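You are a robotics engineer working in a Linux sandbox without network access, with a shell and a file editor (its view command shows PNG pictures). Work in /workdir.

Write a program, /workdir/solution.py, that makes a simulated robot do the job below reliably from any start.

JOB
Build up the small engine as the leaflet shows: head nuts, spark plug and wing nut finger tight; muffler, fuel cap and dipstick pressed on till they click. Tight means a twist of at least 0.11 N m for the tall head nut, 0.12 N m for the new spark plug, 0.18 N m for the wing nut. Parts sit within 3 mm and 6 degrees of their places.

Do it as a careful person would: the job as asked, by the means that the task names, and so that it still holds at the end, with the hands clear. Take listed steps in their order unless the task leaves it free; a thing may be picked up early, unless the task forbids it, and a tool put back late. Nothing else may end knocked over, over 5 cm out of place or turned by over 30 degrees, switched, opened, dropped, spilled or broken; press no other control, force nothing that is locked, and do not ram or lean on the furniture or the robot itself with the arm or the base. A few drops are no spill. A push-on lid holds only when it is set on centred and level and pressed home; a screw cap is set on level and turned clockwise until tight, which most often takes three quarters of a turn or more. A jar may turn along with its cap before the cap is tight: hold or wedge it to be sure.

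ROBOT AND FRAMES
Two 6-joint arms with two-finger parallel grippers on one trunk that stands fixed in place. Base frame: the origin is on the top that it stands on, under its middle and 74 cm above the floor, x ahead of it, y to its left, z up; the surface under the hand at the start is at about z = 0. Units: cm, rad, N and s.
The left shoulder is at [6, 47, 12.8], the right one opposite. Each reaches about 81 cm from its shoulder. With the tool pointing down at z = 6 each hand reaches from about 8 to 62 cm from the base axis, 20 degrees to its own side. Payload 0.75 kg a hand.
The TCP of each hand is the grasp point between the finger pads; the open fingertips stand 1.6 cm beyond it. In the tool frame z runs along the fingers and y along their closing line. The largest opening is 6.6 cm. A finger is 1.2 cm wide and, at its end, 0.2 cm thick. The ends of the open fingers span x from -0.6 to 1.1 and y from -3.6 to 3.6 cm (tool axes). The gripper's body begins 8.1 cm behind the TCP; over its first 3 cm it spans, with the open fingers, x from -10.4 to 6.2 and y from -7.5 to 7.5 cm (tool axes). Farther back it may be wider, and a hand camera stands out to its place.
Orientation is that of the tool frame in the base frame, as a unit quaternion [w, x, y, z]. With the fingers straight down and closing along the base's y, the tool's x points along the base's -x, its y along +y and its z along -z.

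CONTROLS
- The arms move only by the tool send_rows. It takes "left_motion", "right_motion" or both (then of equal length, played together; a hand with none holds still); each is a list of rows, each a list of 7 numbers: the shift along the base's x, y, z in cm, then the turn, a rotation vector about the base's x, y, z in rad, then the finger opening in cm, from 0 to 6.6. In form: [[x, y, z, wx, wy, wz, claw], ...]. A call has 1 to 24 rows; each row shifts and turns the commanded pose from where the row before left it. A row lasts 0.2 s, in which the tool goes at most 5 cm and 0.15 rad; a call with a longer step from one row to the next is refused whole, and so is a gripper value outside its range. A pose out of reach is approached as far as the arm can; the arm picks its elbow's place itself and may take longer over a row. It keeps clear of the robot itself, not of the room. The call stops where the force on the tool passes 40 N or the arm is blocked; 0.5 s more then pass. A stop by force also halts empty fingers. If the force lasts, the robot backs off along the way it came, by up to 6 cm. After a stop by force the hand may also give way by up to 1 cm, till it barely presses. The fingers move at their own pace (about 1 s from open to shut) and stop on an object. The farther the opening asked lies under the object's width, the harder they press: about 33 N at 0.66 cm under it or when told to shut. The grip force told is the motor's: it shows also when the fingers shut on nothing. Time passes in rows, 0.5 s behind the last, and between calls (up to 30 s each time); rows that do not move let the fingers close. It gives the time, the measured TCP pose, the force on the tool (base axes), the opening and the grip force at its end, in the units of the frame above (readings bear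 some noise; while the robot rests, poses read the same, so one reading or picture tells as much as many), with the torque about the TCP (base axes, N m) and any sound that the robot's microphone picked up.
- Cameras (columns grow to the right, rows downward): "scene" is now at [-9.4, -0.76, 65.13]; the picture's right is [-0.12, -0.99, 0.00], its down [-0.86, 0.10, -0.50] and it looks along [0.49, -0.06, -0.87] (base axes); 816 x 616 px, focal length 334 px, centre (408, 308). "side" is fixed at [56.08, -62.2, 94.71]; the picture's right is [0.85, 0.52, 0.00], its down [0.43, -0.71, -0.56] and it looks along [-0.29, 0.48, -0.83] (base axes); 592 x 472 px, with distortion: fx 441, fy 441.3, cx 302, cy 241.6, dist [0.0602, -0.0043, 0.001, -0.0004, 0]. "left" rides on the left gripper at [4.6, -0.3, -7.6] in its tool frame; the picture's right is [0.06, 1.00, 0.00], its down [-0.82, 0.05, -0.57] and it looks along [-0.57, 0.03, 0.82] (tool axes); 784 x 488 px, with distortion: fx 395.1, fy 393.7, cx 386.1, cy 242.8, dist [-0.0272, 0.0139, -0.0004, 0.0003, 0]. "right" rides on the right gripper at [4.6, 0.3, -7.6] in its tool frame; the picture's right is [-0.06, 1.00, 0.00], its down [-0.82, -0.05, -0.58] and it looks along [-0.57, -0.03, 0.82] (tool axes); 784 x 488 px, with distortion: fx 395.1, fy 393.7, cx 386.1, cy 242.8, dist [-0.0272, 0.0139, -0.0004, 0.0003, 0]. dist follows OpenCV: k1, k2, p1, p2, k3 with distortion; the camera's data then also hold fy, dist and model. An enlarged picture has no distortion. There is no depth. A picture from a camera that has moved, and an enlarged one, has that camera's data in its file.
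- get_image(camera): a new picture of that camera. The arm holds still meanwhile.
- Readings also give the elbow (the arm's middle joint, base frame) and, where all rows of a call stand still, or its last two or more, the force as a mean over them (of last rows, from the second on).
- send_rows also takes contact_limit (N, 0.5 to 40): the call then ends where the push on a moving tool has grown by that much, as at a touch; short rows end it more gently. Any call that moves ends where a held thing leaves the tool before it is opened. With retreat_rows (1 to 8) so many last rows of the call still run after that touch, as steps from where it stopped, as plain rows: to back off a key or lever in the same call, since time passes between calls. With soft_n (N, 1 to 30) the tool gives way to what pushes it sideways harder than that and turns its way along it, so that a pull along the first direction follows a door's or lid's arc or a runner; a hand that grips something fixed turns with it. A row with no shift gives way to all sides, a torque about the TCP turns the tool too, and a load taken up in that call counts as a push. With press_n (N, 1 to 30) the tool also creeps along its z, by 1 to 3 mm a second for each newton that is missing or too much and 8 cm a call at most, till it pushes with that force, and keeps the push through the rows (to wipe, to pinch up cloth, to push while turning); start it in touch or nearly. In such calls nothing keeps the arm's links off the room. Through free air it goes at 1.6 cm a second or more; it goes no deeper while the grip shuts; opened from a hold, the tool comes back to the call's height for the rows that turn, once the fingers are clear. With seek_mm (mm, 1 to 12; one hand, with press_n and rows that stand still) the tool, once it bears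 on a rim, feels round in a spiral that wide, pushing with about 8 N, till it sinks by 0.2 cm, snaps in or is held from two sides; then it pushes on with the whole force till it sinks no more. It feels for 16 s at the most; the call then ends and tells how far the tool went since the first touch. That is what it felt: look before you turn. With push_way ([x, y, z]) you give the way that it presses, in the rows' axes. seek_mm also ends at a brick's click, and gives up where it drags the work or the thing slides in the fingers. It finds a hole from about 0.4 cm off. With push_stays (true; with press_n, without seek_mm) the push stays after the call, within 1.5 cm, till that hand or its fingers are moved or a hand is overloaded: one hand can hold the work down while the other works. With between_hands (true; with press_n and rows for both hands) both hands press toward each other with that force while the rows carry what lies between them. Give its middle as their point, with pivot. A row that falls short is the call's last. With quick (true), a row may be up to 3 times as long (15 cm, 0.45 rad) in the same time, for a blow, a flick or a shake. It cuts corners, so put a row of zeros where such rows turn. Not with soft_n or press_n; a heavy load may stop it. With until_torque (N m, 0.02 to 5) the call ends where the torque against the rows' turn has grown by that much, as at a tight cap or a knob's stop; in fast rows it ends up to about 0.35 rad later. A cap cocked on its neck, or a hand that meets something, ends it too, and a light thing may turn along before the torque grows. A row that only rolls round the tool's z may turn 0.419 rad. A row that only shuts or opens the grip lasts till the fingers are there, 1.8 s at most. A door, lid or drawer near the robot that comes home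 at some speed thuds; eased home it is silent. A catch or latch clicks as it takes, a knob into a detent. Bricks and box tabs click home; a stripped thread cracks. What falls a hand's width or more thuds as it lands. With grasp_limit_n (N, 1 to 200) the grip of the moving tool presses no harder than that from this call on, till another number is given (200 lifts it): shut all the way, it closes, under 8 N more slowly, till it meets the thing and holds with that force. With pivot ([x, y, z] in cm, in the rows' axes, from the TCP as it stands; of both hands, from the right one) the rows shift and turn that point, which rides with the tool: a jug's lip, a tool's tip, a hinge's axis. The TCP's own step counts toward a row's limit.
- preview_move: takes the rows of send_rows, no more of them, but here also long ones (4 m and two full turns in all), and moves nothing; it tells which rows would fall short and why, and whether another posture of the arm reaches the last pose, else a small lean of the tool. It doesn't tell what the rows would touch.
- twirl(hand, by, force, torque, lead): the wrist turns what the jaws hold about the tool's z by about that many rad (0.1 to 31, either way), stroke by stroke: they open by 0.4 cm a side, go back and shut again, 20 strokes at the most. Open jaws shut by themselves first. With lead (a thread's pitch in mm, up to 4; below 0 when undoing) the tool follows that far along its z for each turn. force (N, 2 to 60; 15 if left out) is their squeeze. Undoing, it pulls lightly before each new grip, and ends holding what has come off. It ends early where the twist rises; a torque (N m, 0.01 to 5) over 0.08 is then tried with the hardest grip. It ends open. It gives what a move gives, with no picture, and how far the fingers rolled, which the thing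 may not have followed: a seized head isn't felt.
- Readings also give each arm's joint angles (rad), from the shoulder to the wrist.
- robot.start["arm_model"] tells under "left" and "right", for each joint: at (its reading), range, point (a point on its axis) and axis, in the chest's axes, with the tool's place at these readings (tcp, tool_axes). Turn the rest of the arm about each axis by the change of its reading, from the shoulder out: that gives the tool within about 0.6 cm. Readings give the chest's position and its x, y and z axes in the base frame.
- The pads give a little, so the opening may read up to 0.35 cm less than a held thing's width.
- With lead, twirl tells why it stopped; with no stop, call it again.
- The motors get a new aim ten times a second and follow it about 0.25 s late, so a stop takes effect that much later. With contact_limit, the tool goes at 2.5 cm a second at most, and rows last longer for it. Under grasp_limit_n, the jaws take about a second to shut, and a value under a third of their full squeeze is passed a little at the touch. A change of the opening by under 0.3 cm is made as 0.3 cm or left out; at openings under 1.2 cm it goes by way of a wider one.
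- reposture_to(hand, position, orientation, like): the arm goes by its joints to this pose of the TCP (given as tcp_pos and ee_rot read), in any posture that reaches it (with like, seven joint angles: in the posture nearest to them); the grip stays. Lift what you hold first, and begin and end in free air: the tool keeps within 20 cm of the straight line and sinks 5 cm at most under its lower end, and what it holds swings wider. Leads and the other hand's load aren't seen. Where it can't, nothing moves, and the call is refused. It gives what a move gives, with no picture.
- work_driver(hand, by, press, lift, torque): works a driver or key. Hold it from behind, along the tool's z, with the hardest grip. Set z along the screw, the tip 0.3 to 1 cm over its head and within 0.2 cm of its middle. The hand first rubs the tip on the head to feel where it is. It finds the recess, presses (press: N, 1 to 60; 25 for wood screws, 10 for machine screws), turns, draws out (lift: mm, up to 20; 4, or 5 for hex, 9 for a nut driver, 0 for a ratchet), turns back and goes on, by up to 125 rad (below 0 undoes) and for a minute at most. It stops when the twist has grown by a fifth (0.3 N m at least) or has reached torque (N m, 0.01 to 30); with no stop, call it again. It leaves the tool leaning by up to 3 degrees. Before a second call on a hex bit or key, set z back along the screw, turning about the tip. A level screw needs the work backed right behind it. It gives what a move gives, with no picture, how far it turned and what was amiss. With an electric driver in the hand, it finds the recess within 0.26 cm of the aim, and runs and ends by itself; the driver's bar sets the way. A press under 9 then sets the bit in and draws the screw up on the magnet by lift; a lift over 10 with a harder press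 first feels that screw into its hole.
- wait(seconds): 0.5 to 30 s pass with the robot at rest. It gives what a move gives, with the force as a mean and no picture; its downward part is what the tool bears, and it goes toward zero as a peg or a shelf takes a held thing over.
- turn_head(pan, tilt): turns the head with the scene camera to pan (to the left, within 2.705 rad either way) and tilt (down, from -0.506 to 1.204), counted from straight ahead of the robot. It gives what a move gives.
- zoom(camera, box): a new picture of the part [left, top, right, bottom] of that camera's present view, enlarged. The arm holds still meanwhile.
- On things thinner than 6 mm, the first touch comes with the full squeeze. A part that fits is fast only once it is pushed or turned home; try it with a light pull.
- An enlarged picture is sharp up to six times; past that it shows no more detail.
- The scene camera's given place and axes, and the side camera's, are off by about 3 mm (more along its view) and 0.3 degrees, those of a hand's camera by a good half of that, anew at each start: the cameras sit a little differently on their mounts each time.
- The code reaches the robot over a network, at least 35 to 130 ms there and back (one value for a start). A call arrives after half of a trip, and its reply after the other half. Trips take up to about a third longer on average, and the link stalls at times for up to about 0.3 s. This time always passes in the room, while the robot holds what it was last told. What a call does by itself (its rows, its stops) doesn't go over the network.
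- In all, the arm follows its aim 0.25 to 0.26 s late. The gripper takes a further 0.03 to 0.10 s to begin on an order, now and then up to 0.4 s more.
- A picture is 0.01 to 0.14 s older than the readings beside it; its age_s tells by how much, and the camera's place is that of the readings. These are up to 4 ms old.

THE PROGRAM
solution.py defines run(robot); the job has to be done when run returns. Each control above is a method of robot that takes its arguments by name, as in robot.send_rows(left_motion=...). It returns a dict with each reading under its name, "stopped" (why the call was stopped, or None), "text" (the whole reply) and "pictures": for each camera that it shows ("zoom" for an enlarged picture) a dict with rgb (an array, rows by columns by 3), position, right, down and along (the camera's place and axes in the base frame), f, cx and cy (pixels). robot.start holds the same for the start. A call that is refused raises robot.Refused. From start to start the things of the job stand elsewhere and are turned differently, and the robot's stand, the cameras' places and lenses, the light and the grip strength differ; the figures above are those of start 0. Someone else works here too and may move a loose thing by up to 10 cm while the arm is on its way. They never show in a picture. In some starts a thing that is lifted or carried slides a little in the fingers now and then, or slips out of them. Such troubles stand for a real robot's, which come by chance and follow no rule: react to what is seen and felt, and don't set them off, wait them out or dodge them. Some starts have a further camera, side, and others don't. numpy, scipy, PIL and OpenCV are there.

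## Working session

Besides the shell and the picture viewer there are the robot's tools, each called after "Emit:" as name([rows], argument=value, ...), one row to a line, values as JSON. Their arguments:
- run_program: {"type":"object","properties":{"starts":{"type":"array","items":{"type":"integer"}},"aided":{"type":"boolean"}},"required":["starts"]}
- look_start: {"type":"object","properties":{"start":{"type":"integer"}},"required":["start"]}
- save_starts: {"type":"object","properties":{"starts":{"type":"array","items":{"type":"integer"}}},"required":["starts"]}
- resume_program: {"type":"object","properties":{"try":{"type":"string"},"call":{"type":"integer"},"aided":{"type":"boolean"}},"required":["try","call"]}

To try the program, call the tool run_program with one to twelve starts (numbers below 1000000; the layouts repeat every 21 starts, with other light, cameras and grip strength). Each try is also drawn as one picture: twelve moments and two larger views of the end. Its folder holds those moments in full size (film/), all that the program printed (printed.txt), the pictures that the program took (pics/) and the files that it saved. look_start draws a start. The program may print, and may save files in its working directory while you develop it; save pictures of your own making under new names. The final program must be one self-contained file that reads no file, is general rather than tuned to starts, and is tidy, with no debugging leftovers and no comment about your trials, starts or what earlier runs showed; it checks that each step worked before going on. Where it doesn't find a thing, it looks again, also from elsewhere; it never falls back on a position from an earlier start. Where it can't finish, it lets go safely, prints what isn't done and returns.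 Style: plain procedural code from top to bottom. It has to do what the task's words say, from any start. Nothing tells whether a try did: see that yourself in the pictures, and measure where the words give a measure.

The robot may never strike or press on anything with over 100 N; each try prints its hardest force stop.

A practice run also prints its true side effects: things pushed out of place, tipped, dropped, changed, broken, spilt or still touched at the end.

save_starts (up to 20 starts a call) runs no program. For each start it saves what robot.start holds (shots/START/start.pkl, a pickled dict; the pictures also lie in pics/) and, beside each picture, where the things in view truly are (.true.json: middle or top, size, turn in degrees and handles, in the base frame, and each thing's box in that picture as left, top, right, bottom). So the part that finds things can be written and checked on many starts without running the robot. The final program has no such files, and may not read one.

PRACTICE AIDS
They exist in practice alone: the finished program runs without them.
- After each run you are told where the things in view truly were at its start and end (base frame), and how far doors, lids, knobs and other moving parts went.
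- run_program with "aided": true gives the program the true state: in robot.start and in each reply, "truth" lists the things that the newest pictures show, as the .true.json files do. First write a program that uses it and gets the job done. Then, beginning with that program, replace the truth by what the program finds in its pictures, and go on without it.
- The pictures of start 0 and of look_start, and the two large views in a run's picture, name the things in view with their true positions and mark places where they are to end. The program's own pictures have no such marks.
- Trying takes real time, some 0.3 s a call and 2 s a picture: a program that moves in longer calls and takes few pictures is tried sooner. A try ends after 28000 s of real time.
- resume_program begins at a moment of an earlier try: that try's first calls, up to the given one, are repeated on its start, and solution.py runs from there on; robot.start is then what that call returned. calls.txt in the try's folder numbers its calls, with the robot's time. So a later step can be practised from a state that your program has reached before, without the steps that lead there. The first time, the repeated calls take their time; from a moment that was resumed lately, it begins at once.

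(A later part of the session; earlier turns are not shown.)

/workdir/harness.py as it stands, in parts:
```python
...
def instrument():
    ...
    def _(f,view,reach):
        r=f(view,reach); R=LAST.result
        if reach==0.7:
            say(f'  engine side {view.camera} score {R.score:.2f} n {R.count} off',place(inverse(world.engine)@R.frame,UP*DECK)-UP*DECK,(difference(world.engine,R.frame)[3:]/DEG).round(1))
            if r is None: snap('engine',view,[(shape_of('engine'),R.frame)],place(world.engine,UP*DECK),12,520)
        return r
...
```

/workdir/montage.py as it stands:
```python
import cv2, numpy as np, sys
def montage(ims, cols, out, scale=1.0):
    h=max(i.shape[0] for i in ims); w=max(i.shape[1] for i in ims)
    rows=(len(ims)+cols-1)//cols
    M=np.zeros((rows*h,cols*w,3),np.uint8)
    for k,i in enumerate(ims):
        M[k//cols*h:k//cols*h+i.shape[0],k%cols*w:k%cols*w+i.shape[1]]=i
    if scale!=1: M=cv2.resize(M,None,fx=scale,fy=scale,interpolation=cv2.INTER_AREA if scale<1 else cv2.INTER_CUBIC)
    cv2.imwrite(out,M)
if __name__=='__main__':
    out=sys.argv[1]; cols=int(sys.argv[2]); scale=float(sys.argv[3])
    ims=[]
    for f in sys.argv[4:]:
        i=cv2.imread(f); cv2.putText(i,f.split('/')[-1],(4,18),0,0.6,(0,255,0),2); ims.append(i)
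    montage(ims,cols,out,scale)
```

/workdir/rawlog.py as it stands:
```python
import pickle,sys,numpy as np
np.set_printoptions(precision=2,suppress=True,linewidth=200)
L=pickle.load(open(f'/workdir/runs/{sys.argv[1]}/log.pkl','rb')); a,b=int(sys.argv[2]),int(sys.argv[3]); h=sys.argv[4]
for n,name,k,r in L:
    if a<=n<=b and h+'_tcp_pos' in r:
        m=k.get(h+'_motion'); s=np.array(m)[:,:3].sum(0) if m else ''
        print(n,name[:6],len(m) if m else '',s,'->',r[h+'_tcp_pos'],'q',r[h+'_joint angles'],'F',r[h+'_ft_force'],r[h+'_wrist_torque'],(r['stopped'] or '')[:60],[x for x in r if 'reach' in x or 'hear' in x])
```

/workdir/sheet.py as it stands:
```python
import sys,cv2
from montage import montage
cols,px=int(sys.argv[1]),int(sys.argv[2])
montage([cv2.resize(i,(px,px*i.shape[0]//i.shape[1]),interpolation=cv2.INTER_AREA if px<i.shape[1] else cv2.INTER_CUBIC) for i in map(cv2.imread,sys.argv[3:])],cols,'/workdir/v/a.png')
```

```bash
cd /workdir && for s in 2 5 8 9; do echo == $s; grep -n "TROUBLE\|seated" runs/034_start$s/log.txt | sed 's/  */ /g; s/\[ /[/g; s/score //' | cut -d: -f2- | cut -c1-110; done
```

```text
== 2
[116|153s] seated intake valve -0.08 0.76 n 176 at [-0.03 0.04 -0.06] tilt 0.2
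[222|278s] seated exhaust valve 0.09 0.56 n 161 at [0.01 0.06 0.08] tilt 1.1
[264|322s] seated dowel sleeve 0.02 0.61 n 219 at [-0.01 0.02 0.02] tilt 0.4
[340|424s] seated dowel sleeve 0.0 0.58 n 213 at [-0.02 -0.01 -0.02] tilt 0.3
[377|470s] seated gasket -0.06 0.74 n 886 at [0.02 0.03 -0.02] tilt 0.2
[459|564s] seated head -0.09 0.70 n 2367 at [0.01 0.02 -0.09] tilt 0.2
[502|612s] seated head nut 0.71 0.70 n 556 at [0. -0. 0.72] tilt 0.6
[507|622s] seated head nut 0.72 0.72 n 610 at [0.01 -0.01 0.68] tilt 0.4
[545|704s] seated head nut -0.04 0.72 n 541 at [0.01 -0.01 -0.05] tilt 0.4
[558|718s] TROUBLE the head nut is not where it was ['bring:231', 'take:148', 'lose:14']
[598|766s] seated head nut 0.73 0.72 n 639 at [-0.03 -0.01 0.73] tilt 0.2
[603|777s] seated head nut 0.72 0.77 n 630 at [-0.02 0.02 0.71] tilt 0.3
[665|874s] seated head nut -0.04 0.76 n 569 at [0.02 0.01 0.02] tilt 0.2
[698|910s] seated head nut 0.74 0.68 n 261 at [0.05 -0.05 0.74] tilt 0.5
[703|919s] seated head nut 0.73 0.75 n 595 at [-0.01 0. 0.73] tilt 0.3
[749|1007s] seated head nut -0.02 0.74 n 587 at [-0.01 -0. -0.02] tilt 0.3
[810|1077s] seated head nut 0.73 0.69 n 640 at [-0.01 0.01 0.73] tilt 0.4
[814|1083s] seated head nut 0.71 0.69 n 585 at [-0.03 -0. 0.67] tilt 0.0
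[870|1182s] seated head nut -0.02 0.77 n 590 at [-0.02 0.02 -0.02] tilt 0.4
[911|1223s] seated spark plug 0.5 0.45 n 621 at [-0.12 0.09 0.53] tilt 0.9
[916|1233s] seated spark plug 0.53 0.57 n 721 at [-0.08 0.05 0.47] tilt 0.3
[932|1250s] seated spark plug 0.47 0.57 n 641 at [-0.07 -0.06 0.44] tilt 0.2
[932|1250s] TROUBLE the spark plug stands too high []
[940|1270s] seated spark plug 0.47 0.52 n 754 at [-0.02 -0.01 0.5 ] tilt 0.2
[945|1280s] seated spark plug 0.46 0.47 n 610 at [-0.07 -0.13 0.39] tilt 0.9
[977|1336s] seated spark plug 0.04 0.57 n 653 at [-0.06 -0.09 0.03] tilt 0.1
[1016|1382s] seated pan 0.39 0.44 n 414 at [-0.01 0.02 0.35] tilt 1.8
[1053|1421s] seated pan 0.26 0.45 n 405 at [0.02 -0.11 0.23] tilt 1.6
[1053|1421s] TROUBLE the pan stands too high []
[1060|1436s] seated pan 0.04 0.59 n 427 at [-0.02 -0.05 -0.03] tilt 0.4
[1101|1477s] seated element -0.09 0.53 n 378 at [0.05 0.03 -0.14] tilt 1.0
[1143|1518s] seated lid 0.29 0.47 n 361 at [-0.01 -0.03 0.28] tilt 0.9
[1143|1518s] TROUBLE the lid stands too high []
[1150|1532s] seated lid 0.09 0.46 n 357 at [-0.01 -0.03 0.04] tilt 0.9
[1180|1570s] seated wing nut 0.56 0.39 n 745 at [-0.02 0.02 0.54] tilt 0.6
[1184|1576s] seated wing nut 1.07 0.48 n 559 at [0.1 0.09 1.07] tilt 1.8
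[1244|1695s] seated wing nut 0.17 0.50 n 668 at [-0.05 -0.02 0.13] tilt 1.0
[1282|1735s] seated strainer 0.04 0.46 n 333 at [-0.06 -0.02 0.02] tilt 0.9
[1323|1773s] seated fuel cap 0.33 0.64 n 142 at [-0.03 0.06 0.3 ] tilt 1.6
[1327|1775s] seated fuel cap 0.31 0.62 n 134 at [-0.01 0.08 0.31] tilt 2.1
[1337|1786s] seated fuel cap 0.23 0.62 n 126 at [-0.05 0.06 0.23] tilt 1.9
[1383|1836s] seated dipstick 0.18 0.60 n 166 at [0.08 -0.07 0.18] tilt 0.8
[1388|1843s] seated dipstick 0.34 0.47 n 235 at [0.05 -0.04 0.27] tilt 0.7
[1403|1857s] seated dipstick 0.17 0.45 n 253 at [-0.02 -0. 0.13] tilt 0.3
[1446|1905s] seated muffler 0.1 0.41 n 339 at [-0.06 0.05 0.1 ] tilt 0.5
[1451|1913s] seated muffler 0.27 0.55 n 257 at [-0.01 -0.01 0.27] tilt 0.2
[1462|1924s] seated muffler 0.14 0.52 n 242 at [0.02 0.03 0.14] tilt 0.7
== 5
[107|150s] seated intake valve -0.08 0.76 n 181 at [0.02 -0.05 -0.11] tilt 0.1
[154|201s] seated exhaust valve 0.09 0.56 n 146 at [0.01 0.04 0.07] tilt 0.7
[157|213s] TROUBLE the dowel sleeve is not where it was ['bring:231', 'take:148', 'lose:14']
[197|262s] seated dowel sleeve 0.03 0.55 n 195 at [0. 0.02 0.07] tilt 0.5
[309|373s] TROUBLE the dowel sleeve does not go in ['bring:232', 'lower_into:198']
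[360|446s] seated dowel sleeve 0.01 0.58 n 215 at [-0.02 -0.02 -0.03] tilt 0.5
[375|467s] TROUBLE the fingers do not get down to the gasket ['bring:231', 'take:164']
[396|496s] TROUBLE the fingers do not get down to the gasket ['bring:231', 'take:164']
[432|542s] seated gasket -0.05 0.73 n 854 at [-0.06 -0.02 -0.05] tilt 0.2
[518|647s] seated head -0.08 0.73 n 3011 at [0.07 0.02 -0.1 ] tilt 0.3
[556|693s] seated head nut 0.74 0.68 n 638 at [-0.01 0.01 0.74] tilt 0.5
[560|700s] seated head nut 0.72 0.65 n 603 at [0.06 0.01 0.75] tilt 0.6
[605|781s] seated head nut -0.04 0.72 n 597 at [0.07 0.02 0.05] tilt 0.6
[651|828s] seated head nut 0.68 0.64 n 585 at [-0.16 -0.03 0.63] tilt 0.8
[655|834s] seated head nut 0.71 0.55 n 591 at [0.05 0. 0.75] tilt 1.5
[697|914s] seated head nut -0.05 0.71 n 513 at [-0. -0.01 -0.11] tilt 0.3
[744|966s] seated head nut 0.73 0.57 n 637 at [0.12 -0. 0.63] tilt 1.7
[749|977s] seated head nut 0.73 0.71 n 602 at [0.03 0.01 0.7 ] tilt 1.2
[814|1078s] seated head nut -0.03 0.71 n 615 at [0.05 0.03 -0.04] tilt 0.7
[846|1116s] seated head nut 0.72 0.64 n 636 at [-0. 0.07 0.69] tilt 1.1
[850|1123s] seated head nut 0.71 0.72 n 620 at [0.01 0.01 0.71] tilt 0.5
[892|1206s] seated head nut -0.05 0.60 n 518 at [-0.03 -0.02 -0.06] tilt 0.6
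[942|1255s] seated spark plug 0.49 0.51 n 586 at [0.14 0.09 0.46] tilt 0.5
[946|1260s] seated spark plug 0.53 0.49 n 580 at [0.12 0.02 0.56] tilt 0.7
[980|1317s] seated spark plug 0.02 0.52 n 586 at [0.09 0.01 -0.02] tilt 0.5
[1021|1366s] seated pan -0.0 0.57 n 384 at [-0.05 0.08 -0.03] tilt 0.5
[1055|1402s] seated element 0.03 0.62 n 547 at [-0.02 -0.04 0.01] tilt 0.2
[1091|1441s] seated lid 0.03 0.56 n 353 at [-0. -0.02 -0.02] tilt 0.5
[1129|1489s] seated wing nut 0.59 0.52 n 714 at [-0.01 -0. 0.56] tilt 0.2
[1133|1494s] seated wing nut 0.74 0.47 n 701 at [-0.03 0.08 0.61] tilt 1.3
[1189|1615s] seated wing nut -0.01 0.50 n 689 at [-0. 0.02 -0.05] tilt 0.4
[1229|1658s] seated strainer -0.02 0.71 n 334 at [0.03 -0.08 -0.03] tilt 0.8
[1274|1699s] seated fuel cap 0.18 0.69 n 161 at [-0.01 -0.11 0.18] tilt 1.4
[1278|1702s] seated fuel cap 0.29 0.65 n 183 at [-0.07 -0.05 0.29] tilt 1.1
[1292|1716s] seated fuel cap 0.13 0.74 n 192 at [-0.06 0.01 0.09] tilt 0.9
[1344|1771s] seated dipstick 0.17 0.39 n 206 at [-0.11 0.02 0.19] tilt 0.8
[1349|1778s] seated dipstick 0.16 0.46 n 239 at [-0. 0. 0.16] tilt 0.0
[1361|1791s] seated dipstick 0.08 0.46 n 259 at [-0.02 -0.03 0.08] tilt 0.3
[1412|1868s] seated muffler 0.24 0.59 n 291 at [-0.12 -0.07 0.05] tilt 0.6
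[1417|1876s] seated muffler 0.27 0.49 n 251 at [0. -0.1 0.27] tilt 0.2
[1426|1886s] seated muffler 0.14 0.53 n 265 at [-0.03 -0.11 0.14] tilt 0.7
== 8
[141|182s] seated intake valve -0.09 0.72 n 189 at [0. -0.12 -0.04] tilt 0.8
[155|205s] TROUBLE the exhaust valve is not where it was ['bring:228', 'take:148', 'lose:14']
[268|338s] seated exhaust valve 0.05 0.56 n 132 at [-0.04 0.05 0.08] tilt 1.1
[305|376s] seated dowel sleeve 0.01 0.56 n 214 at [-0.01 0.04 0. ] tilt 0.4
[345|417s] seated dowel sleeve 0.01 0.58 n 210 at [-0. 0.01 -0.02] tilt 0.3
[360|438s] TROUBLE the fingers do not get down to the gasket ['bring:231', 'take:164']
[376|462s] TROUBLE the fingers do not get down to the gasket ['bring:231', 'take:164']
[419|511s] seated gasket -0.06 0.69 n 830 at [-0.06 0.03 -0.02] tilt 0.2
[476|572s] seated head -0.08 0.71 n 1867 at [0. -0.11 -0.12] tilt 0.3
[521|617s] seated head nut 0.71 0.74 n 529 at [-0.06 0.03 0.71] tilt 0.1
[526|628s] seated head nut 0.73 0.65 n 614 at [-0.04 0.02 0.68] tilt 0.4
[567|708s] seated head nut -0.02 0.69 n 539 at [0.01 -0. -0.03] tilt 0.3
[606|749s] seated head nut 0.71 0.71 n 639 at [0.02 -0.03 0.76] tilt 0.5
[611|759s] seated head nut 0.71 0.65 n 600 at [0.05 0.07 0.73] tilt 0.1
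[652|839s] seated head nut 0.03 0.63 n 522 at [-0.01 -0.03 -0.07] tilt 1.7
[692|884s] seated head nut 0.77 0.60 n 597 at [-0.05 0.03 0.77] tilt 0.7
[697|895s] seated head nut 0.73 0.71 n 638 at [-0.01 -0.02 0.72] tilt 0.8
[751|982s] seated head nut -0.02 0.74 n 586 at [-0.01 0.01 -0.02] tilt 0.3
[794|1037s] seated head nut 0.74 0.71 n 625 at [-0.08 -0. 0.71] tilt 0.5
[798|1043s] seated head nut 0.75 0.72 n 622 at [-0.02 -0.01 0.65] tilt 0.3
[847|1130s] seated head nut 0.05 0.55 n 497 at [-0.01 -0.03 -0.01] tilt 0.9
[887|1171s] seated spark plug 0.53 0.52 n 583 at [0.02 -0.05 0.5 ] tilt 0.3
[891|1177s] seated spark plug 0.54 0.47 n 623 at [0.01 -0.09 0.53] tilt 0.3
[927|1232s] seated spark plug 0.05 0.52 n 595 at [0.01 -0.1 0.05] tilt 0.4
[960|1272s] seated pan 0.04 0.60 n 396 at [-0.04 -0.03 -0.01] tilt 0.8
[995|1311s] seated element 0.19 0.56 n 542 at [-0.03 0.04 0.18] tilt 0.8
[1037|1352s] seated lid 0.18 0.59 n 389 at [0.01 0.07 -0.02] tilt 0.6
[1053|1386s] TROUBLE the fingers do not get down to the wing nut ['bring:228', 'take:164']
[1126|1480s] seated wing nut 0.74 0.58 n 693 at [-0.03 0.02 0.75] tilt 0.7
[1130|1485s] seated wing nut 0.62 0.49 n 691 at [0.02 -0.05 0.63] tilt 0.5
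[1188|1605s] seated wing nut None 0.31 n 573 at [-0.02 0.01 0.15] tilt 0.5
[1192|1607s] seated wing nut None 0.32 n 727 at [-0.03 -0.02 0.05] tilt 0.5
[1192|1607s] TROUBLE the wing nut is not on its place ['height_on_seat:24', 'lose:14']
[1276|1692s] seated wing nut None 0.24 n 487 at [-0.12 -0.1 0.24] tilt 0.3
[1280|1694s] seated wing nut None 0.20 n 723 at [-0. 0.02 0. ] tilt 0.4
[1280|1694s] TROUBLE the wing nut is not on its place ['part_for:43', 'height_on_seat:24', 'lose:14']
[1366|1770s] seated wing nut None 0.20 n 727 at [0. 0.03 -0.01] tilt 0.4
[1370|1772s] seated wing nut None 0.24 n 724 at [0.02 0.02 -0. ] tilt 0.2
[1370|1772s] TROUBLE the wing nut is not on its place ['part_for:43', 'height_on_seat:24', 'lose:14']
[1453|1847s] seated wing nut None 0.24 n 722 at [0.01 0.02 -0.02] tilt 0.3
[1457|1849s] seated wing nut None 0.20 n 732 at [-0.01 0.02 0.03] tilt 0.8
[1457|1849s] TROUBLE the wing nut is not on its place ['part_for:43', 'height_on_seat:24', 'lose:14']
[1543|1918s] seated wing nut None 0.20 n 728 at [0. 0.08 0.07] tilt 0.4
[1547|1920s] seated wing nut None 0.24 n 725 at [0. 0.03 0.01] tilt 0.3
[1547|1920s] TROUBLE the wing nut is not on its place ['part_for:43', 'height_on_seat:24', 'lose:14']
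[1637|2002s] seated wing nut None 0.19 n 728 at [0.01 0.02 0.01] tilt 0.3
[1641|2004s] seated wing nut None 0.20 n 725 at [0.01 0.04 -0.04] tilt 0.4
[1641|2004s] TROUBLE the wing nut is not on its place ['part_for:43', 'height_on_seat:24', 'lose:14']
[1731|2081s] seated wing nut None 0.19 n 727 at [-0. 0.01 -0.04] tilt 0.5
[1735|2083s] seated wing nut None 0.24 n 723 at [0. 0.02 0.05] tilt 0.5
[1735|2083s] TROUBLE the wing nut is not on its place ['part_for:43', 'height_on_seat:24', 'lose:14']
== 9
[130|199s] seated intake valve -0.05 0.73 n 191 at [-0.08 -0.06 -0.05] tilt 1.7
[193|290s] seated exhaust valve 0.1 0.56 n 129 at [-0.01 -0.01 0.1 ] tilt 0.8
[232|334s] seated dowel sleeve 0.02 0.52 n 228 at [-0.02 -0.04 0.04] tilt 0.2
[296|402s] seated dowel sleeve 0.0 0.53 n 218 at [0.01 0.01 -0. ] tilt 0.3
[337|449s] seated gasket -0.05 0.72 n 806 at [-0.01 0.05 -0.03] tilt 0.4
[390|510s] seated head -0.11 0.70 n 2837 at [0.01 -0.1 -0.11] tilt 0.2
[433|556s] seated head nut 0.71 0.63 n 417 at [0.02 -0.02 0.73] tilt 0.3
[438|565s] seated head nut 0.73 0.70 n 604 at [-0.02 -0.03 0.74] tilt 0.9
[482|650s] seated head nut -0.04 0.67 n 541 at [-0.05 0.03 -0.08] tilt 0.4
[523|700s] seated head nut 0.72 0.69 n 636 at [-0.02 -0. 0.71] tilt 0.6
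[528|711s] seated head nut 0.71 0.71 n 608 at [-0.01 0.01 0.68] tilt 0.3
[585|806s] seated head nut -0.04 0.74 n 559 at [-0. 0.01 -0.05] tilt 0.4
[630|860s] seated head nut 0.73 0.64 n 613 at [-0.02 -0. 0.73] tilt 0.8
[635|871s] seated head nut 0.74 0.69 n 587 at [0. 0.01 0.72] tilt 0.8
[682|962s] seated head nut -0.02 0.72 n 532 at [-0.01 0.01 -0.02] tilt 0.2
[698|988s] TROUBLE the fingers do not get down to the head nut ['bring:231', 'take:164']
[739|1043s] seated head nut 0.71 0.73 n 543 at [0. -0.02 0.72] tilt 1.0
[743|1049s] seated head nut 0.72 0.69 n 600 at [0.03 0.02 0.68] tilt 0.5
[799|1142s] seated head nut -0.05 0.59 n 554 at [-0.05 -0.02 -0.08] tilt 0.2
[842|1190s] seated spark plug 0.51 0.48 n 609 at [-0.03 -0.04 0.46] tilt 0.5
[847|1199s] seated spark plug 0.54 0.56 n 729 at [-0.02 -0.07 0.51] tilt 0.1
[889|1263s] seated spark plug 0.05 0.53 n 519 at [-0.02 -0.09 0.05] tilt 0.2
[928|1316s] seated pan 0.0 0.75 n 236 at [0.06 0.1 -0.08] tilt 0.8
[969|1360s] seated element 0.02 0.54 n 384 at [-0.17 0. -0.02] tilt 2.1
[1010|1400s] seated lid 0.22 0.53 n 384 at [-0.01 -0.07 -0.09] tilt 1.7
[1044|1439s] seated wing nut 0.61 0.52 n 662 at [-0.01 -0.01 0.59] tilt 0.8
[1048|1445s] seated wing nut 0.56 0.50 n 696 at [0.04 -0. 0.56] tilt 0.7
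[1106|1561s] seated wing nut -0.01 0.47 n 674 at [0.01 -0. -0.07] tilt 0.5
[1143|1605s] seated strainer 0.02 0.62 n 344 at [-0. -0.1 0.04] tilt 1.1
[1190|1650s] seated fuel cap 0.25 0.65 n 151 at [-0.06 0.03 0.25] tilt 1.1
[1194|1653s] seated fuel cap 0.05 0.62 n 132 at [0.03 0.01 0.05] tilt 1.1
[1204|1664s] seated fuel cap 0.13 0.64 n 135 at [-0.06 0.06 0.13] tilt 1.3
[1241|1709s] seated dipstick 0.15 0.56 n 166 at [0.01 -0.03 0.15] tilt 0.1
[1246|1716s] seated dipstick 0.17 0.42 n 252 at [0.01 -0.01 0.17] tilt 0.3
[1257|1729s] seated dipstick 0.08 0.40 n 263 at [-0.01 -0.13 0.07] tilt 0.6
[1312|1788s] seated muffler 0.64 0.57 n 346 at [0.04 -0.04 0.64] tilt 0.7
[1318|1800s] seated muffler 0.25 0.45 n 264 at [-0.01 -0. 0.25] tilt 0.5
[1328|1813s] seated muffler 0.12 0.49 n 256 at [-0.01 -0. 0.12] tilt 0.2
```

```bash
cd /workdir && SKIP='engine \|^    \|^  File\|preview\|blob\|found with\|checkpoint' W=170 ./lg 034_start2 911 977; python3 rawlog.py 034_start2 917 930 right | cut -c1-200;  rm -f v/a.png; python3 sheet.py 3 330 runs/034_start2/ov/1016_*set* runs/034_start2/ov/1060_*set* runs/034_start2/ov/1143_*set*
```

```text
[911|1223s] seated spark plug 0.5 0.45 n 621 at [-0.12 0.09 0.53] tilt 0.9
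[916|1233s] seated spark plug 0.53 0.57 n 721 at [-0.08 0.05 0.47] tilt 0.3
[924|1242s] settle 7 calls [-0.02 0.03 -0.03] 0.1
[927|1247s] roll 4.18/4.20 twist 0.46 w=1.89 [0.52 -1.55 19.71] 0.4
[932|1250s] seated spark plug 0.47 0.57 n 641 at [-0.07 -0.06 0.44] tilt 0.2
[932|1250s] TROUBLE the spark plug stands too high []
[935|1263s] STEP spark plug
[940|1270s] seated spark plug 0.47 0.52 n 754 at [-0.02 -0.01 0.5] tilt 0.2
[945|1280s] seated spark plug 0.46 0.47 n 610 at [-0.07 -0.13 0.39] tilt 0.9
[954|1289s] settle 8 calls [0.03 -0.05 0.1] 0.58
[957|1294s] roll 4.75/4.77 twist 0.16 w=2.27 [0.01 -1.31 20.9] 0.9
[958|1298s] settle 0 calls [0.01 0.05 0.14] 0.08
[959|1302s] roll 5.21/5.24 twist 0.14 w=2.24 [-0.05 -1.28 20.4] 0.4
[960|1307s] settle 0 calls [0.02 0. 0.03] 0.21
[961|1314s] roll 5.21/5.24 twist 0.19 w=2.24 [-0.05 -1.28 20.18] 0.4
[963|1319s] settle 1 calls [-0.1 -0.08 -0.06] 0.21
[964|1319s] ! send_rows stopped=stopped in row 4 (left hand): the torque grew by the amount asked; the commanded pose is now the measured one
[965|1321s] roll 0.53/5.22 twist -0.03 w=2.22 [-0.2 -1.38 20.09] 0.1
[967|1323s] roll 0.30/0.30 twist 0.19 w=2.22 [-0.27 -1.32 20.08] 0.3
[968|1326s] roll 4.31/4.31 twist 0.17 w=2.22 [-0.02 -1.32 19.97] 0.3
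[970|1331s] settle 1 calls [0.01 -0.01 0.07] 0.29
[971|1332s] roll 1.23/1.23 twist 0.12 w=2.02 [-0.22 -1.31 20.12] 0.3
[972|1333s] roll 0.29/0.30 twist 0.43 w=1.98 [-0.18 -1.29 20.12] 0.3
[977|1336s] seated spark plug 0.04 0.57 n 653 at [-0.06 -0.09 0.03] tilt 0.1
[977|1336s] truth [(([0.01, -0.25, 0.02]), 21.6, -119.0, 0)]
[977|1336s] STEP pan
[977|1336s] plan pan at [13.2 7.1 -0.] 0.41 right lean 0 [0. 0. 0.8] [1.4 0.8 1. 0. 1.3 -0.9] [1. 0.3 1.3 0. 1.5 -0.3]
917 send_r   -> [17.11, -26.43, 33.11] q [1.093, -0.745, 0.0, 1.953, -0.019, 1.332, 0.024] F [-0.8, 2.9, 4.2] [-0.1, 0.13, -0.11]  []
918 send_r   -> [17.11, -26.43, 33.1] q [1.093, -0.745, 0.0, 1.953, -0.019, 1.332, 0.024] F [-0.8, 2.8, 3.6] [-0.08, 0.07, -0.11]  []
919 repost   -> [17.11, -26.43, 33.09] q [1.093, -0.745, 0.0, 1.953, -0.019, 1.332, 0.023] F [-0.9, 2.7, 2.1] [-0.1, 0.09, -0.09]  []
920 repost   -> [17.11, -26.43, 33.09] q [1.093, -0.745, 0.0, 1.953, -0.019, 1.332, 0.023] F [-1.1, 3.9, 4.1] [-0.1, 0.08, -0.08]  []
921 repost   -> [17.11, -26.44, 33.08] q [1.093, -0.745, 0.0, 1.955, -0.019, 1.332, 0.023] F [-0.2, 2.0, 2.5] [-0.09, 0.08, -0.1]  []
922 repost   -> [17.11, -26.44, 33.08] q [1.093, -0.745, 0.0, 1.955, -0.019, 1.332, 0.023] F [-2.6, 2.9, 2.4] [-0.11, 0.06, -0.09]  []
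923 repost   -> [17.1, -26.43, 33.08] q [1.093, -0.747, 0.0, 1.955, -0.019, 1.332, 0.023] F [-0.5, 3.4, 2.2] [-0.08, 0.05, -0.13]  []
924 repost   -> [17.1, -26.43, 33.08] q [1.091, -0.747, 0.0, 1.955, -0.019, 1.332, 0.023] F [-0.1, 3.2, 3.0] [-0.06, 0.08, -0.11]  []
925 send_r   -> [17.1, -26.43, 33.07] q [1.091, -0.747, 0.0, 1.955, -0.019, 1.332, 0.023] F [-1.6, 1.8, 3.1] [-0.09, 0.05, -0.12]  []
926 send_r   -> [17.1, -26.44, 33.07] q [1.091, -0.747, 0.0, 1.955, -0.019, 1.332, 0.023] F [-1.1, 2.6, 2.4] [-0.06, 0.03, -0.1]  []
927 send_r   -> [17.11, -26.44, 33.05] q [1.091, -0.747, 0.0, 1.955, -0.019, 1.332, 0.023] F [-0.2, 2.5, 2.2] [-0.05, 0.03, -0.13]  []
928 send_r   -> [17.11, -26.45, 33.05] q [1.091, -0.747, 0.0, 1.955, -0.019, 1.332, 0.023] F [-0.6, 1.2, 1.8] [-0.09, 0.05, -0.11]  []
929 send_r   -> [17.11, -26.45, 33.05] q [1.091, -0.747, 0.0, 1.957, -0.019, 1.332, 0.023] F [-0.6, 1.6, 1.1] [-0.08, 0.04, -0.08]  []
```

View /workdir/v/a.png

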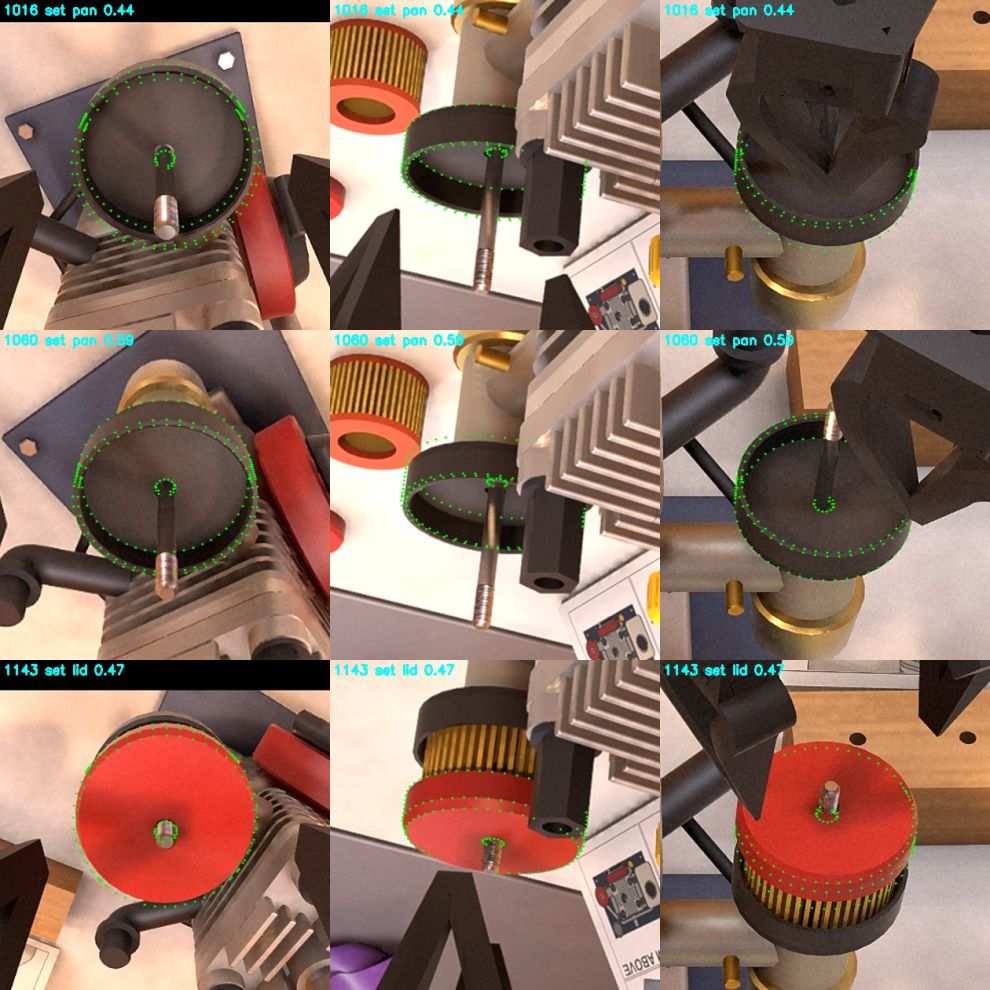

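```bash
cd /workdir && for s in 2 8; do echo == $s; grep "engine side [lr]\|STEP" runs/034_start$s/log.txt | sed 's/  */ /g; s/\[ /[/g; s/score //; s/engine side//' | awk '/STEP/{k=0;print;next} {if(k++<2)print}' | cut -c1-90 | head -64; done
```

```text
== 2
[67|103s] STEP intake valve
[94|138s]  right 0.65 n 884 off [0.01 -0.04 0. ] [-0.1 -0. -0. ]
[101|141s]  right 0.64 n 880 off [0. -0.04 -0. ] [-0.1 -0. -0. ]
[116|153s] STEP exhaust valve
[172|242s]  right 0.66 n 868 off [0.02 -0.02 0.02] [-0.1 -0. -0.1]
[177|244s]  right 0.66 n 845 off [0.01 -0.02 0.01] [-0.1 -0. -0.1]
[222|278s] STEP dowel sleeve
[242|304s]  right 0.69 n 743 off [0. -0.05 0.02] [-0.1 -0. -0. ]
[249|308s]  right 0.70 n 746 off [0.01 -0.05 0.01] [-0.1 -0. -0. ]
[264|322s] STEP dowel sleeve
[321|409s]  left 0.63 n 732 off [-0.04 0. 0.02] [0. -0. -0.]
[325|411s]  left 0.63 n 732 off [-0.03 0. 0.02] [0. -0. 0.]
[340|424s] STEP gasket
[360|455s]  right 0.59 n 857 off [-0. -0.03 0.01] [-0.1 -0. 0. ]
[366|459s]  right 0.59 n 849 off [0.01 -0.02 0. ] [-0.1 0. -0. ]
[377|470s] STEP head
[439|547s]  right 0.59 n 684 off [-0.01 -0.04 0.02] [-0.1 -0. -0. ]
[444|550s]  right 0.59 n 686 off [-0.01 -0.03 0.01] [-0.1 -0. 0. ]
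[459|564s] STEP head nut
[482|598s]  left 0.60 n 456 off [-0. 0. 0.01] [0. -0. -0.]
[491|604s]  left 0.61 n 458 off [0.01 0.02 -0.02] [0. -0. -0.]
[545|704s] STEP head nut
[559|724s] STEP head nut
[580|752s]  left 0.60 n 429 off [-0.04 0.01 -0.01] [0. -0.1 0. ]
[584|754s]  left 0.61 n 430 off [-0.04 0.01 -0.01] [0. -0.1 0. ]
[665|874s] STEP head nut
[684|901s]  left 0.62 n 354 off [-0.01 -0.02 -0.02] [0. -0.1 0. ]
[689|904s]  left 0.63 n 369 off [-0.01 -0.02 -0.02] [-0. -0.1 0. ]
[749|1007s] STEP head nut
[791|1062s]  left 0.60 n 381 off [-0.04 0. 0.03] [0. -0.1 0. ]
[796|1065s]  left 0.60 n 374 off [-0.04 0. 0.03] [0. -0.1 0. ]
[870|1182s] STEP spark plug
[890|1208s]  left 0.60 n 415 off [-0.06 -0.01 0.01] [-0. -0.1 0. ]
[896|1211s]  left 0.61 n 417 off [-0.03 -0.02 0. ] [-0. -0.1 0. ]
[935|1263s] STEP spark plug
[939|1270s]  right 0.61 n 510 off [0.03 -0.01 -0.02] [-0.1 0. 0. ]
[944|1280s]  right 0.61 n 508 off [0.02 -0. -0. ] [-0.1 0. 0. ]
[977|1336s] STEP pan
[999|1367s]  left 0.59 n 274 off [-0.05 -0.02 -0.04] [-0.1 -0.1 0.2]
[1004|1369s]  left 0.57 n 273 off [-0.08 0.04 0.01] [-0. -0.2 0.3]
[1055|1429s] STEP pan
[1059|1436s]  left 0.40 n 367 off [-0.39 0.88 0.49] [1.6 0.2 0.4]
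[1060|1436s] STEP element
[1087|1464s]  left 0.37 n 400 off [-0.39 0.83 0.45] [1.5 0.1 0.4]
[1092|1466s]  left 0.39 n 367 off [-0.42 0.88 0.48] [1.7 0.2 0.4]
[1101|1477s] STEP lid
[1122|1503s]  left 0.49 n 221 off [-0.29 -0.08 -0.27] [1.6 -0.2 1.4]
[1129|1507s]  left 0.48 n 225 off [-0.29 -0.05 -0.24] [1.6 -0.4 1.4]
[1145|1525s] STEP lid
[1149|1532s]  left 0.39 n 323 off [-0.44 0.95 0.51] [1.8 0.3 0.5]
[1150|1532s] STEP wing nut
[1168|1561s]  left 0.39 n 305 off [-0.36 0.11 -0.06] [1.6 -1. 1.2]
[1172|1563s]  left 0.43 n 251 off [-0.26 -0.11 -0.22] [1.5 -0.9 1.1]
[1244|1695s] STEP strainer
[1266|1723s]  right 0.48 n 171 off [-0.06 -0.11 0.11] [-1. 0.2 -0.7]
[1270|1724s]  right 0.49 n 169 off [-0.06 -0.1 0.05] [-1.1 0.6 -1. ]
[1282|1735s] STEP fuel cap
[1303|1759s]  right 0.51 n 160 off [-0.05 -0.17 0.06] [-1.3 0.5 -0.7]
[1308|1761s]  right 0.50 n 157 off [-0.09 -0.21 0.18] [-0.9 0. -0.7]
[1337|1786s] STEP dipstick
[1362|1816s]  left 0.56 n 444 off [-0.04 0.01 -0.03] [0. 0. 0.]
[1367|1819s]  left 0.58 n 440 off [-0.03 0. -0.04] [0. -0. 0.1]
[1403|1857s] STEP muffler
[1427|1891s]  right 0.40 n 270 off [-0.27 -0.22 -0.12] [0.9 -1.9 1.6]
== 8
[91|136s] STEP intake valve
[122|168s]  left 0.66 n 803 off [0.11 0.03 0.03] [0.1 -0.1 0.1]
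[130|173s]  left 0.65 n 803 off [0.09 0.07 0.03] [0.1 -0.1 0.1]
[141|182s] STEP exhaust valve
[156|211s] STEP exhaust valve
[252|327s]  left 0.63 n 782 off [0.1 0.05 0.04] [0.1 -0.1 0.1]
[256|328s]  left 0.65 n 773 off [0.09 0.05 0.04] [0.1 -0.1 0.1]
[268|338s] STEP dowel sleeve
[287|363s]  right 0.69 n 741 off [0.06 -0.03 -0.02] [-0.1 -0.1 -0.1]
[292|365s]  right 0.67 n 719 off [0.06 -0.03 -0.01] [-0.1 -0.1 -0.1]
[305|376s] STEP dowel sleeve
[326|402s]  right 0.66 n 887 off [0.1 0.05 0.14] [0.1 -0.2 -0. ]
[330|403s]  right 0.66 n 896 off [0.05 -0.03 -0.01] [-0.1 -0.1 -0. ]
[345|417s] STEP gasket
[361|442s] STEP gasket
[377|467s] STEP gasket
[399|496s]  right 0.59 n 821 off [0.06 -0.01 -0.02] [-0.1 -0. -0. ]
[404|498s]  right 0.58 n 821 off [0.07 -0.01 -0.03] [-0.1 -0. -0. ]
[419|511s] STEP head
[454|554s]  right 0.59 n 607 off [0.08 0.04 0.02] [-0.1 -0.2 -0. ]
[461|558s]  right 0.58 n 666 off [0.06 0.01 -0.02] [-0.1 -0.1 -0. ]
[476|572s] STEP head nut
[504|605s]  left 0.63 n 473 off [0.05 0.03 0.11] [-0. -0.4 0.2]
[509|608s]  left 0.64 n 480 off [0.06 0.06 0.07] [0. -0.3 0.2]
[567|708s] STEP head nut
[589|738s]  left 0.61 n 452 off [0.06 0.06 0.21] [-0. -0.4 0.2]
[595|741s]  left 0.62 n 460 off [0.04 0.09 0.1 ] [0.1 -0.3 0.2]
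[652|839s] STEP head nut
[680|876s]  right 0.60 n 412 off [0.03 -0.02 0. ] [-0.1 -0.3 -0.1]
[684|878s]  right 0.59 n 420 off [0.01 -0.02 -0.01] [-0.1 -0.2 -0.1]
[751|982s] STEP head nut
[780|1028s]  left 0.59 n 389 off [0.07 0.02 0.1 ] [-0. -0.4 0.2]
[785|1030s]  left 0.60 n 386 off [0.05 0.05 0.06] [0. -0.4 0.2]
[847|1130s] STEP spark plug
[866|1157s]  left 0.61 n 428 off [0.03 0.02 0.05] [0. -0.4 0.1]
[872|1160s]  left 0.60 n 423 off [0.07 0.06 0.06] [0. -0.4 0.1]
[927|1232s] STEP pan
[947|1261s]  left 0.60 n 287 off [0.05 0.03 0.03] [-0. -0.3 0.3]
[951|1262s]  left 0.58 n 297 off [0.03 0.09 0.06] [-0. -0.3 0.4]
[960|1272s] STEP element
[978|1297s]  left 0.43 n 381 off [-0.07 0.41 0.24] [0.8 -0.2 0.3]
[982|1299s]  left 0.48 n 328 off [0.02 0.28 0.11] [0.9 -0.2 0.2]
[995|1311s] STEP lid
[1015|1336s]  left 0.51 n 244 off [-0. 0.34 0.06] [1.7 0.2 0.3]
[1022|1340s]  left 0.42 n 348 off [-0.03 0.34 0.16] [0.8 -0.1 0.4]
[1037|1352s] STEP wing nut
[1055|1394s] STEP wing nut
[1106|1467s]  left 0.40 n 244 off [-0.23 0.09 -0.05] [1. -0.9 1.6]
[1112|1470s]  left 0.41 n 351 off [-0.05 0.44 0.19] [0.8 -0.1 0.4]
[1194|1614s] STEP wing nut
[1275|1692s]  left 0.51 n 219 off [0.02 0.27 -0.03] [1.7 0.4 0.2]
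[1279|1694s]  left 0.52 n 218 off [0.04 0.23 -0.04] [1.7 0.5 0.3]
[1282|1701s] STEP wing nut
[1365|1770s]  left 0.52 n 218 off [0.04 0.24 -0.03] [1.7 0.4 0.3]
[1369|1772s]  left 0.51 n 222 off [0.04 0.23 -0.03] [1.7 0.4 0.3]
[1372|1779s] STEP wing nut
[1452|1847s]  left 0.51 n 223 off [0.04 0.24 0. ] [1.7 0.4 0.3]
[1456|1849s]  left 0.50 n 223 off [0.08 0.15 -0.06] [1.7 0.5 0.2]
[1459|1856s] STEP wing nut
[1542|1918s]  left 0.51 n 224 off [0.01 0.29 -0.01] [1.7 0.4 0.3]
[1546|1920s]  left 0.51 n 220 off [0.02 0.28 -0.01] [1.7 0.3 0.3]
[1549|1926s] STEP wing nut
[1636|2002s]  left 0.51 n 224 off [0.03 0.24 -0.03] [1.7 0.4 0.2]
[1640|2004s]  left 0.51 n 223 off [0.04 0.22 -0.05] [1.7 0.4 0.2]
```

```bash
cd /workdir && python3 rawlog.py 034_start2 917 930 left | cut -c1-170; python3 rawlog.py 034_start2 946 973 left | cut -c1-170
```

```text
917 send_r 3 [-0.05  0.31 -1.6 ] -> [31.97, 1.68, 22.51] q [1.045, 0.799, 0.0, 0.321, 0.014, 2.042, 1.588] F [-4.9, 8.0, -3.0] [0.0, -0.07, 0.17]  []
918 send_r 2 [-0.14  0.2  -0.23] -> [32.0, 1.61, 21.15] q [1.045, 0.77, 0.0, 0.428, 0.016, 1.983, 1.587] F [10.6, -18.5, 6.1] [0.11, 0.0, 0.12]  []
919 repost   -> [32.0, 1.52, 21.47] q [1.045, 0.754, 0.0, 0.447, 0.017, 1.963, 1.581] F [7.5, -14.6, 2.5] [0.07, -0.06, 0.15]  []
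920 repost   -> [32.04, 1.56, 21.52] q [1.045, 0.754, 0.0, 0.445, 0.014, 1.965, 1.581] F [-2.8, 6.6, -4.6] [0.02, 0.14, -0.18]  []
921 repost   -> [32.13, 1.27, 21.01] q [1.045, 0.754, 0.0, 0.463, 0.017, 1.943, 1.587] F [3.3, -5.4, 2.8] [0.11, -0.03, -0.14]  []
922 repost   -> [32.14, 1.46, 21.25] q [1.045, 0.756, 0.0, 0.452, 0.014, 1.957, 1.587] F [6.2, -10.7, 4.5] [-0.15, 0.01, 0.07]  []
923 repost   -> [31.97, 1.63, 22.46] q [1.045, 0.749, 0.0, 0.421, 0.016, 1.979, 1.587] F [9.1, -15.0, 4.9] [0.12, 0.01, 0.0]  []
924 repost   -> [32.05, 1.52, 21.5] q [1.045, 0.754, 0.0, 0.445, 0.016, 1.962, 1.587] F [0.6, -1.5, 4.1] [0.12, 0.07, 0.04]  []
925 send_r 1 [0. 0. 0.] -> [32.13, 1.48, 21.14] q [1.045, 0.761, 0.0, 0.447, 0.014, 1.962, 1.442] F [0.3, -0.3, 2.4] [0.1, 0.01, 0.15]  []
926 send_r 1 [0. 0. 0.] -> [32.1, 1.49, 20.84] q [1.045, 0.764, 0.0, 0.452, 0.014, 1.962, 1.576] F [3.6, -6.0, 2.7] [0.13, 0.02, -0.11]  []
927 send_r 13 [-0.05  0.09  1.07] -> [32.67, 1.13, 20.77] q [1.038, 0.771, 0.0, 0.44, 0.017, 1.941, -2.601] F [-7.8, 13.3, -15.3] [-1.08, -0.27, 0.45]  []
928 send_r 2 [0. 0. 0.] -> [32.84, 1.36, 20.96] q [1.033, 0.768, 0.0, 0.44, 0.017, 1.944, -2.609] F [-8.0, 13.9, -6.5] [-0.11, -0.12, -0.1]  []
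929 send_r 5 [0.66 0.04 3.32] -> [32.83, 1.38, 24.29] q [1.033, 0.716, 0.0, 0.419, 0.017, 1.929, -2.609] F [-0.7, 1.4, -3.7] [-0.13, 0.02, 0.02]  []
946 send_r 3 [-0.11  0.16 -1.5 ] -> [31.98, 1.33, 22.49] q [1.045, 0.78, 0.0, 0.36, 0.023, 2.004, 2.147] F [-1.5, 2.1, 0.6] [0.06, 0.09, -0.05]  []
947 send_r 2 [ 0.14  0.49 -0.34] -> [31.99, 1.47, 21.12] q [1.045, 0.731, 0.0, 0.504, 0.019, 1.923, 2.15] F [10.5, -20.7, 7.3] [0.08, 0.16, -0.15]  []
948 repost   -> [32.13, 1.21, 21.22] q [1.044, 0.75, 0.0, 0.464, 0.023, 1.937, 2.15] F [1.8, -2.8, 3.0] [0.15, -0.01, -0.08]  []
949 repost   -> [32.09, 1.38, 21.97] q [1.044, 0.714, 0.0, 0.503, 0.021, 1.913, 2.15] F [10.5, -18.1, 7.5] [0.06, 0.14, -0.2]  []
950 repost   -> [32.19, 1.36, 21.24] q [1.044, 0.745, 0.0, 0.471, 0.017, 1.937, 2.152] F [-8.3, 15.8, -7.9] [-0.1, -0.14, -0.08]  []
951 repost   -> [32.06, 1.38, 21.67] q [1.044, 0.719, 0.0, 0.504, 0.023, 1.913, 2.152] F [11.0, -18.8, 6.4] [0.07, 0.04, -0.13]  []
952 repost   -> [32.1, 1.36, 21.32] q [1.044, 0.733, 0.0, 0.492, 0.021, 1.923, 2.152] F [-8.8, 16.8, -7.1] [-0.13, 0.06, 0.09]  []
953 repost   -> [32.12, 1.46, 21.46] q [1.044, 0.731, 0.0, 0.489, 0.017, 1.929, 2.152] F [-1.3, 2.3, -5.0] [-0.14, 0.03, 0.13]  []
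954 repost   -> [32.09, 1.31, 21.55] q [1.044, 0.717, 0.0, 0.515, 0.023, 1.904, 2.15] F [11.4, -18.7, 5.8] [0.16, -0.01, 0.07]  []
955 send_r 1 [0. 0. 0.] -> [31.96, 1.33, 21.5] q [1.045, 0.714, 0.0, 0.522, 0.023, 1.904, 2.014] F [5.4, -7.9, 1.5] [0.04, 0.09, 0.06]  []
956 send_r 1 [0. 0. 0.] -> [31.93, 1.38, 21.94] q [1.045, 0.714, 0.0, 0.504, 0.023, 1.915, 2.142] F [-4.1, 9.6, -6.6] [-0.1, -0.06, -0.16]  []
957 send_r 14 [ 0.34  0.02 -0.68] -> [32.15, 1.38, 21.96] q [1.044, 0.724, 0.0, 0.485, 0.019, 1.923, -2.606] F [-5.8, 9.9, 0.1] [-0.09, 0.15, 0.16]  []
958 send_r 15 [ 0.   -0.   -0.09] -> [32.08, 1.4, 21.55] q [1.044, 0.726, 0.0, 0.496, 0.021, 1.922, 2.602] F [-6.2, 13.2, -6.0] [-0.09, -0.13, -0.09]  []
959 send_r 15 [0. 0. 0.] -> [32.09, 1.4, 21.46] q [1.045, 0.719, 0.0, 0.513, 0.017, 1.911, -2.606] F [8.5, -14.8, 10.0] [0.28, 0.03, 0.14]  []
960 send_r 15 [ 0.  -0.  -0.1] -> [32.08, 1.35, 21.34] q [1.045, 0.719, 0.0, 0.517, 0.017, 1.904, 2.604] F [0.6, -1.0, 0.2] [-0.15, -0.02, -0.16]  []
961 send_r 15 [0. 0. 0.] -> [32.1, 1.39, 21.24] q [1.045, 0.733, 0.0, 0.496, 0.017, 1.923, -2.609] F [6.8, -12.1, 8.1] [0.25, -0.07, 0.19]  []
962 send_r 15 [ 0.  -0.  -0.1] -> [32.05, 1.25, 21.0] q [1.047, 0.726, 0.0, 0.517, 0.017, 1.906, 2.604] F [-2.5, 5.4, -4.9] [-0.11, -0.13, -0.11]  []
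963 repost   -> [31.96, 1.27, 21.15] q [1.047, 0.714, 0.0, 0.534, 0.023, 1.894, 2.608] F [10.9, -20.7, 7.3] [0.16, -0.03, 0.1]  []
964 send_r 15 [-0.03 -0.21 -0.48] -> [31.94, 1.3, 21.15] q [1.047, 0.723, 0.0, 0.518, 0.021, 1.908, 2.073] F [-1.4, 3.7, -0.7] [0.15, -0.1, -0.13] stopped in row 4 (left 
965 repost   -> [31.94, 1.3, 21.15] q [1.047, 0.723, 0.0, 0.518, 0.023, 1.908, 2.075] F [-7.8, 13.0, -2.5] [-0.2, -0.09, -0.03]  []
966 send_r 1 [0. 0. 0.] -> [31.93, 1.31, 21.15] q [1.047, 0.724, 0.0, 0.515, 0.021, 1.911, 2.005] F [-10.6, 18.4, -6.0] [-0.37, -0.27, 0.12]  []
967 send_r 1 [0. 0. 0.] -> [31.88, 1.35, 21.14] q [1.047, 0.723, 0.0, 0.52, 0.023, 1.909, 1.707] F [1.1, -2.8, 2.0] [-0.28, -0.42, 0.19]  []
968 send_r 11 [0. 0. 0.] -> [32.12, 1.35, 21.03] q [1.045, 0.73, 0.0, 0.51, 0.017, 1.911, -2.606] F [9.5, -17.5, 8.7] [0.3, -0.17, 0.17]  []
969 send_r 15 [ 0.12  0.04 -0.05] -> [32.16, 1.3, 20.71] q [1.044, 0.724, 0.0, 0.529, 0.019, 1.897, 2.602] F [-1.7, 4.1, -4.3] [-0.1, -0.14, -0.13]  []
970 repost   -> [32.08, 1.34, 21.17] q [1.044, 0.717, 0.0, 0.525, 0.021, 1.899, 2.608] F [10.7, -18.0, 6.0] [0.07, 0.14, 0.1]  []
971 send_r 6 [ 0.14 -0.11 -0.76] -> [31.92, 1.37, 21.18] q [1.047, 0.707, 0.0, 0.545, 0.023, 1.89, 1.381] F [7.4, -13.6, 11.2] [0.22, 0.22, 0.12]  []
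972 send_r 1 [0. 0. 0.] -> [31.96, 1.39, 21.18] q [1.045, 0.707, 0.0, 0.546, 0.023, 1.89, 1.089] F [-10.8, 16.3, -3.6] [-0.09, -0.08, 0.43]  []
973 send_r 2 [0. 0. 0.] -> [32.02, 1.32, 21.05] q [1.045, 0.705, 0.0, 0.552, 0.021, 1.881, 1.087] F [6.3, -11.4, 5.9] [0.08, 0.12, -0.03]  []
```

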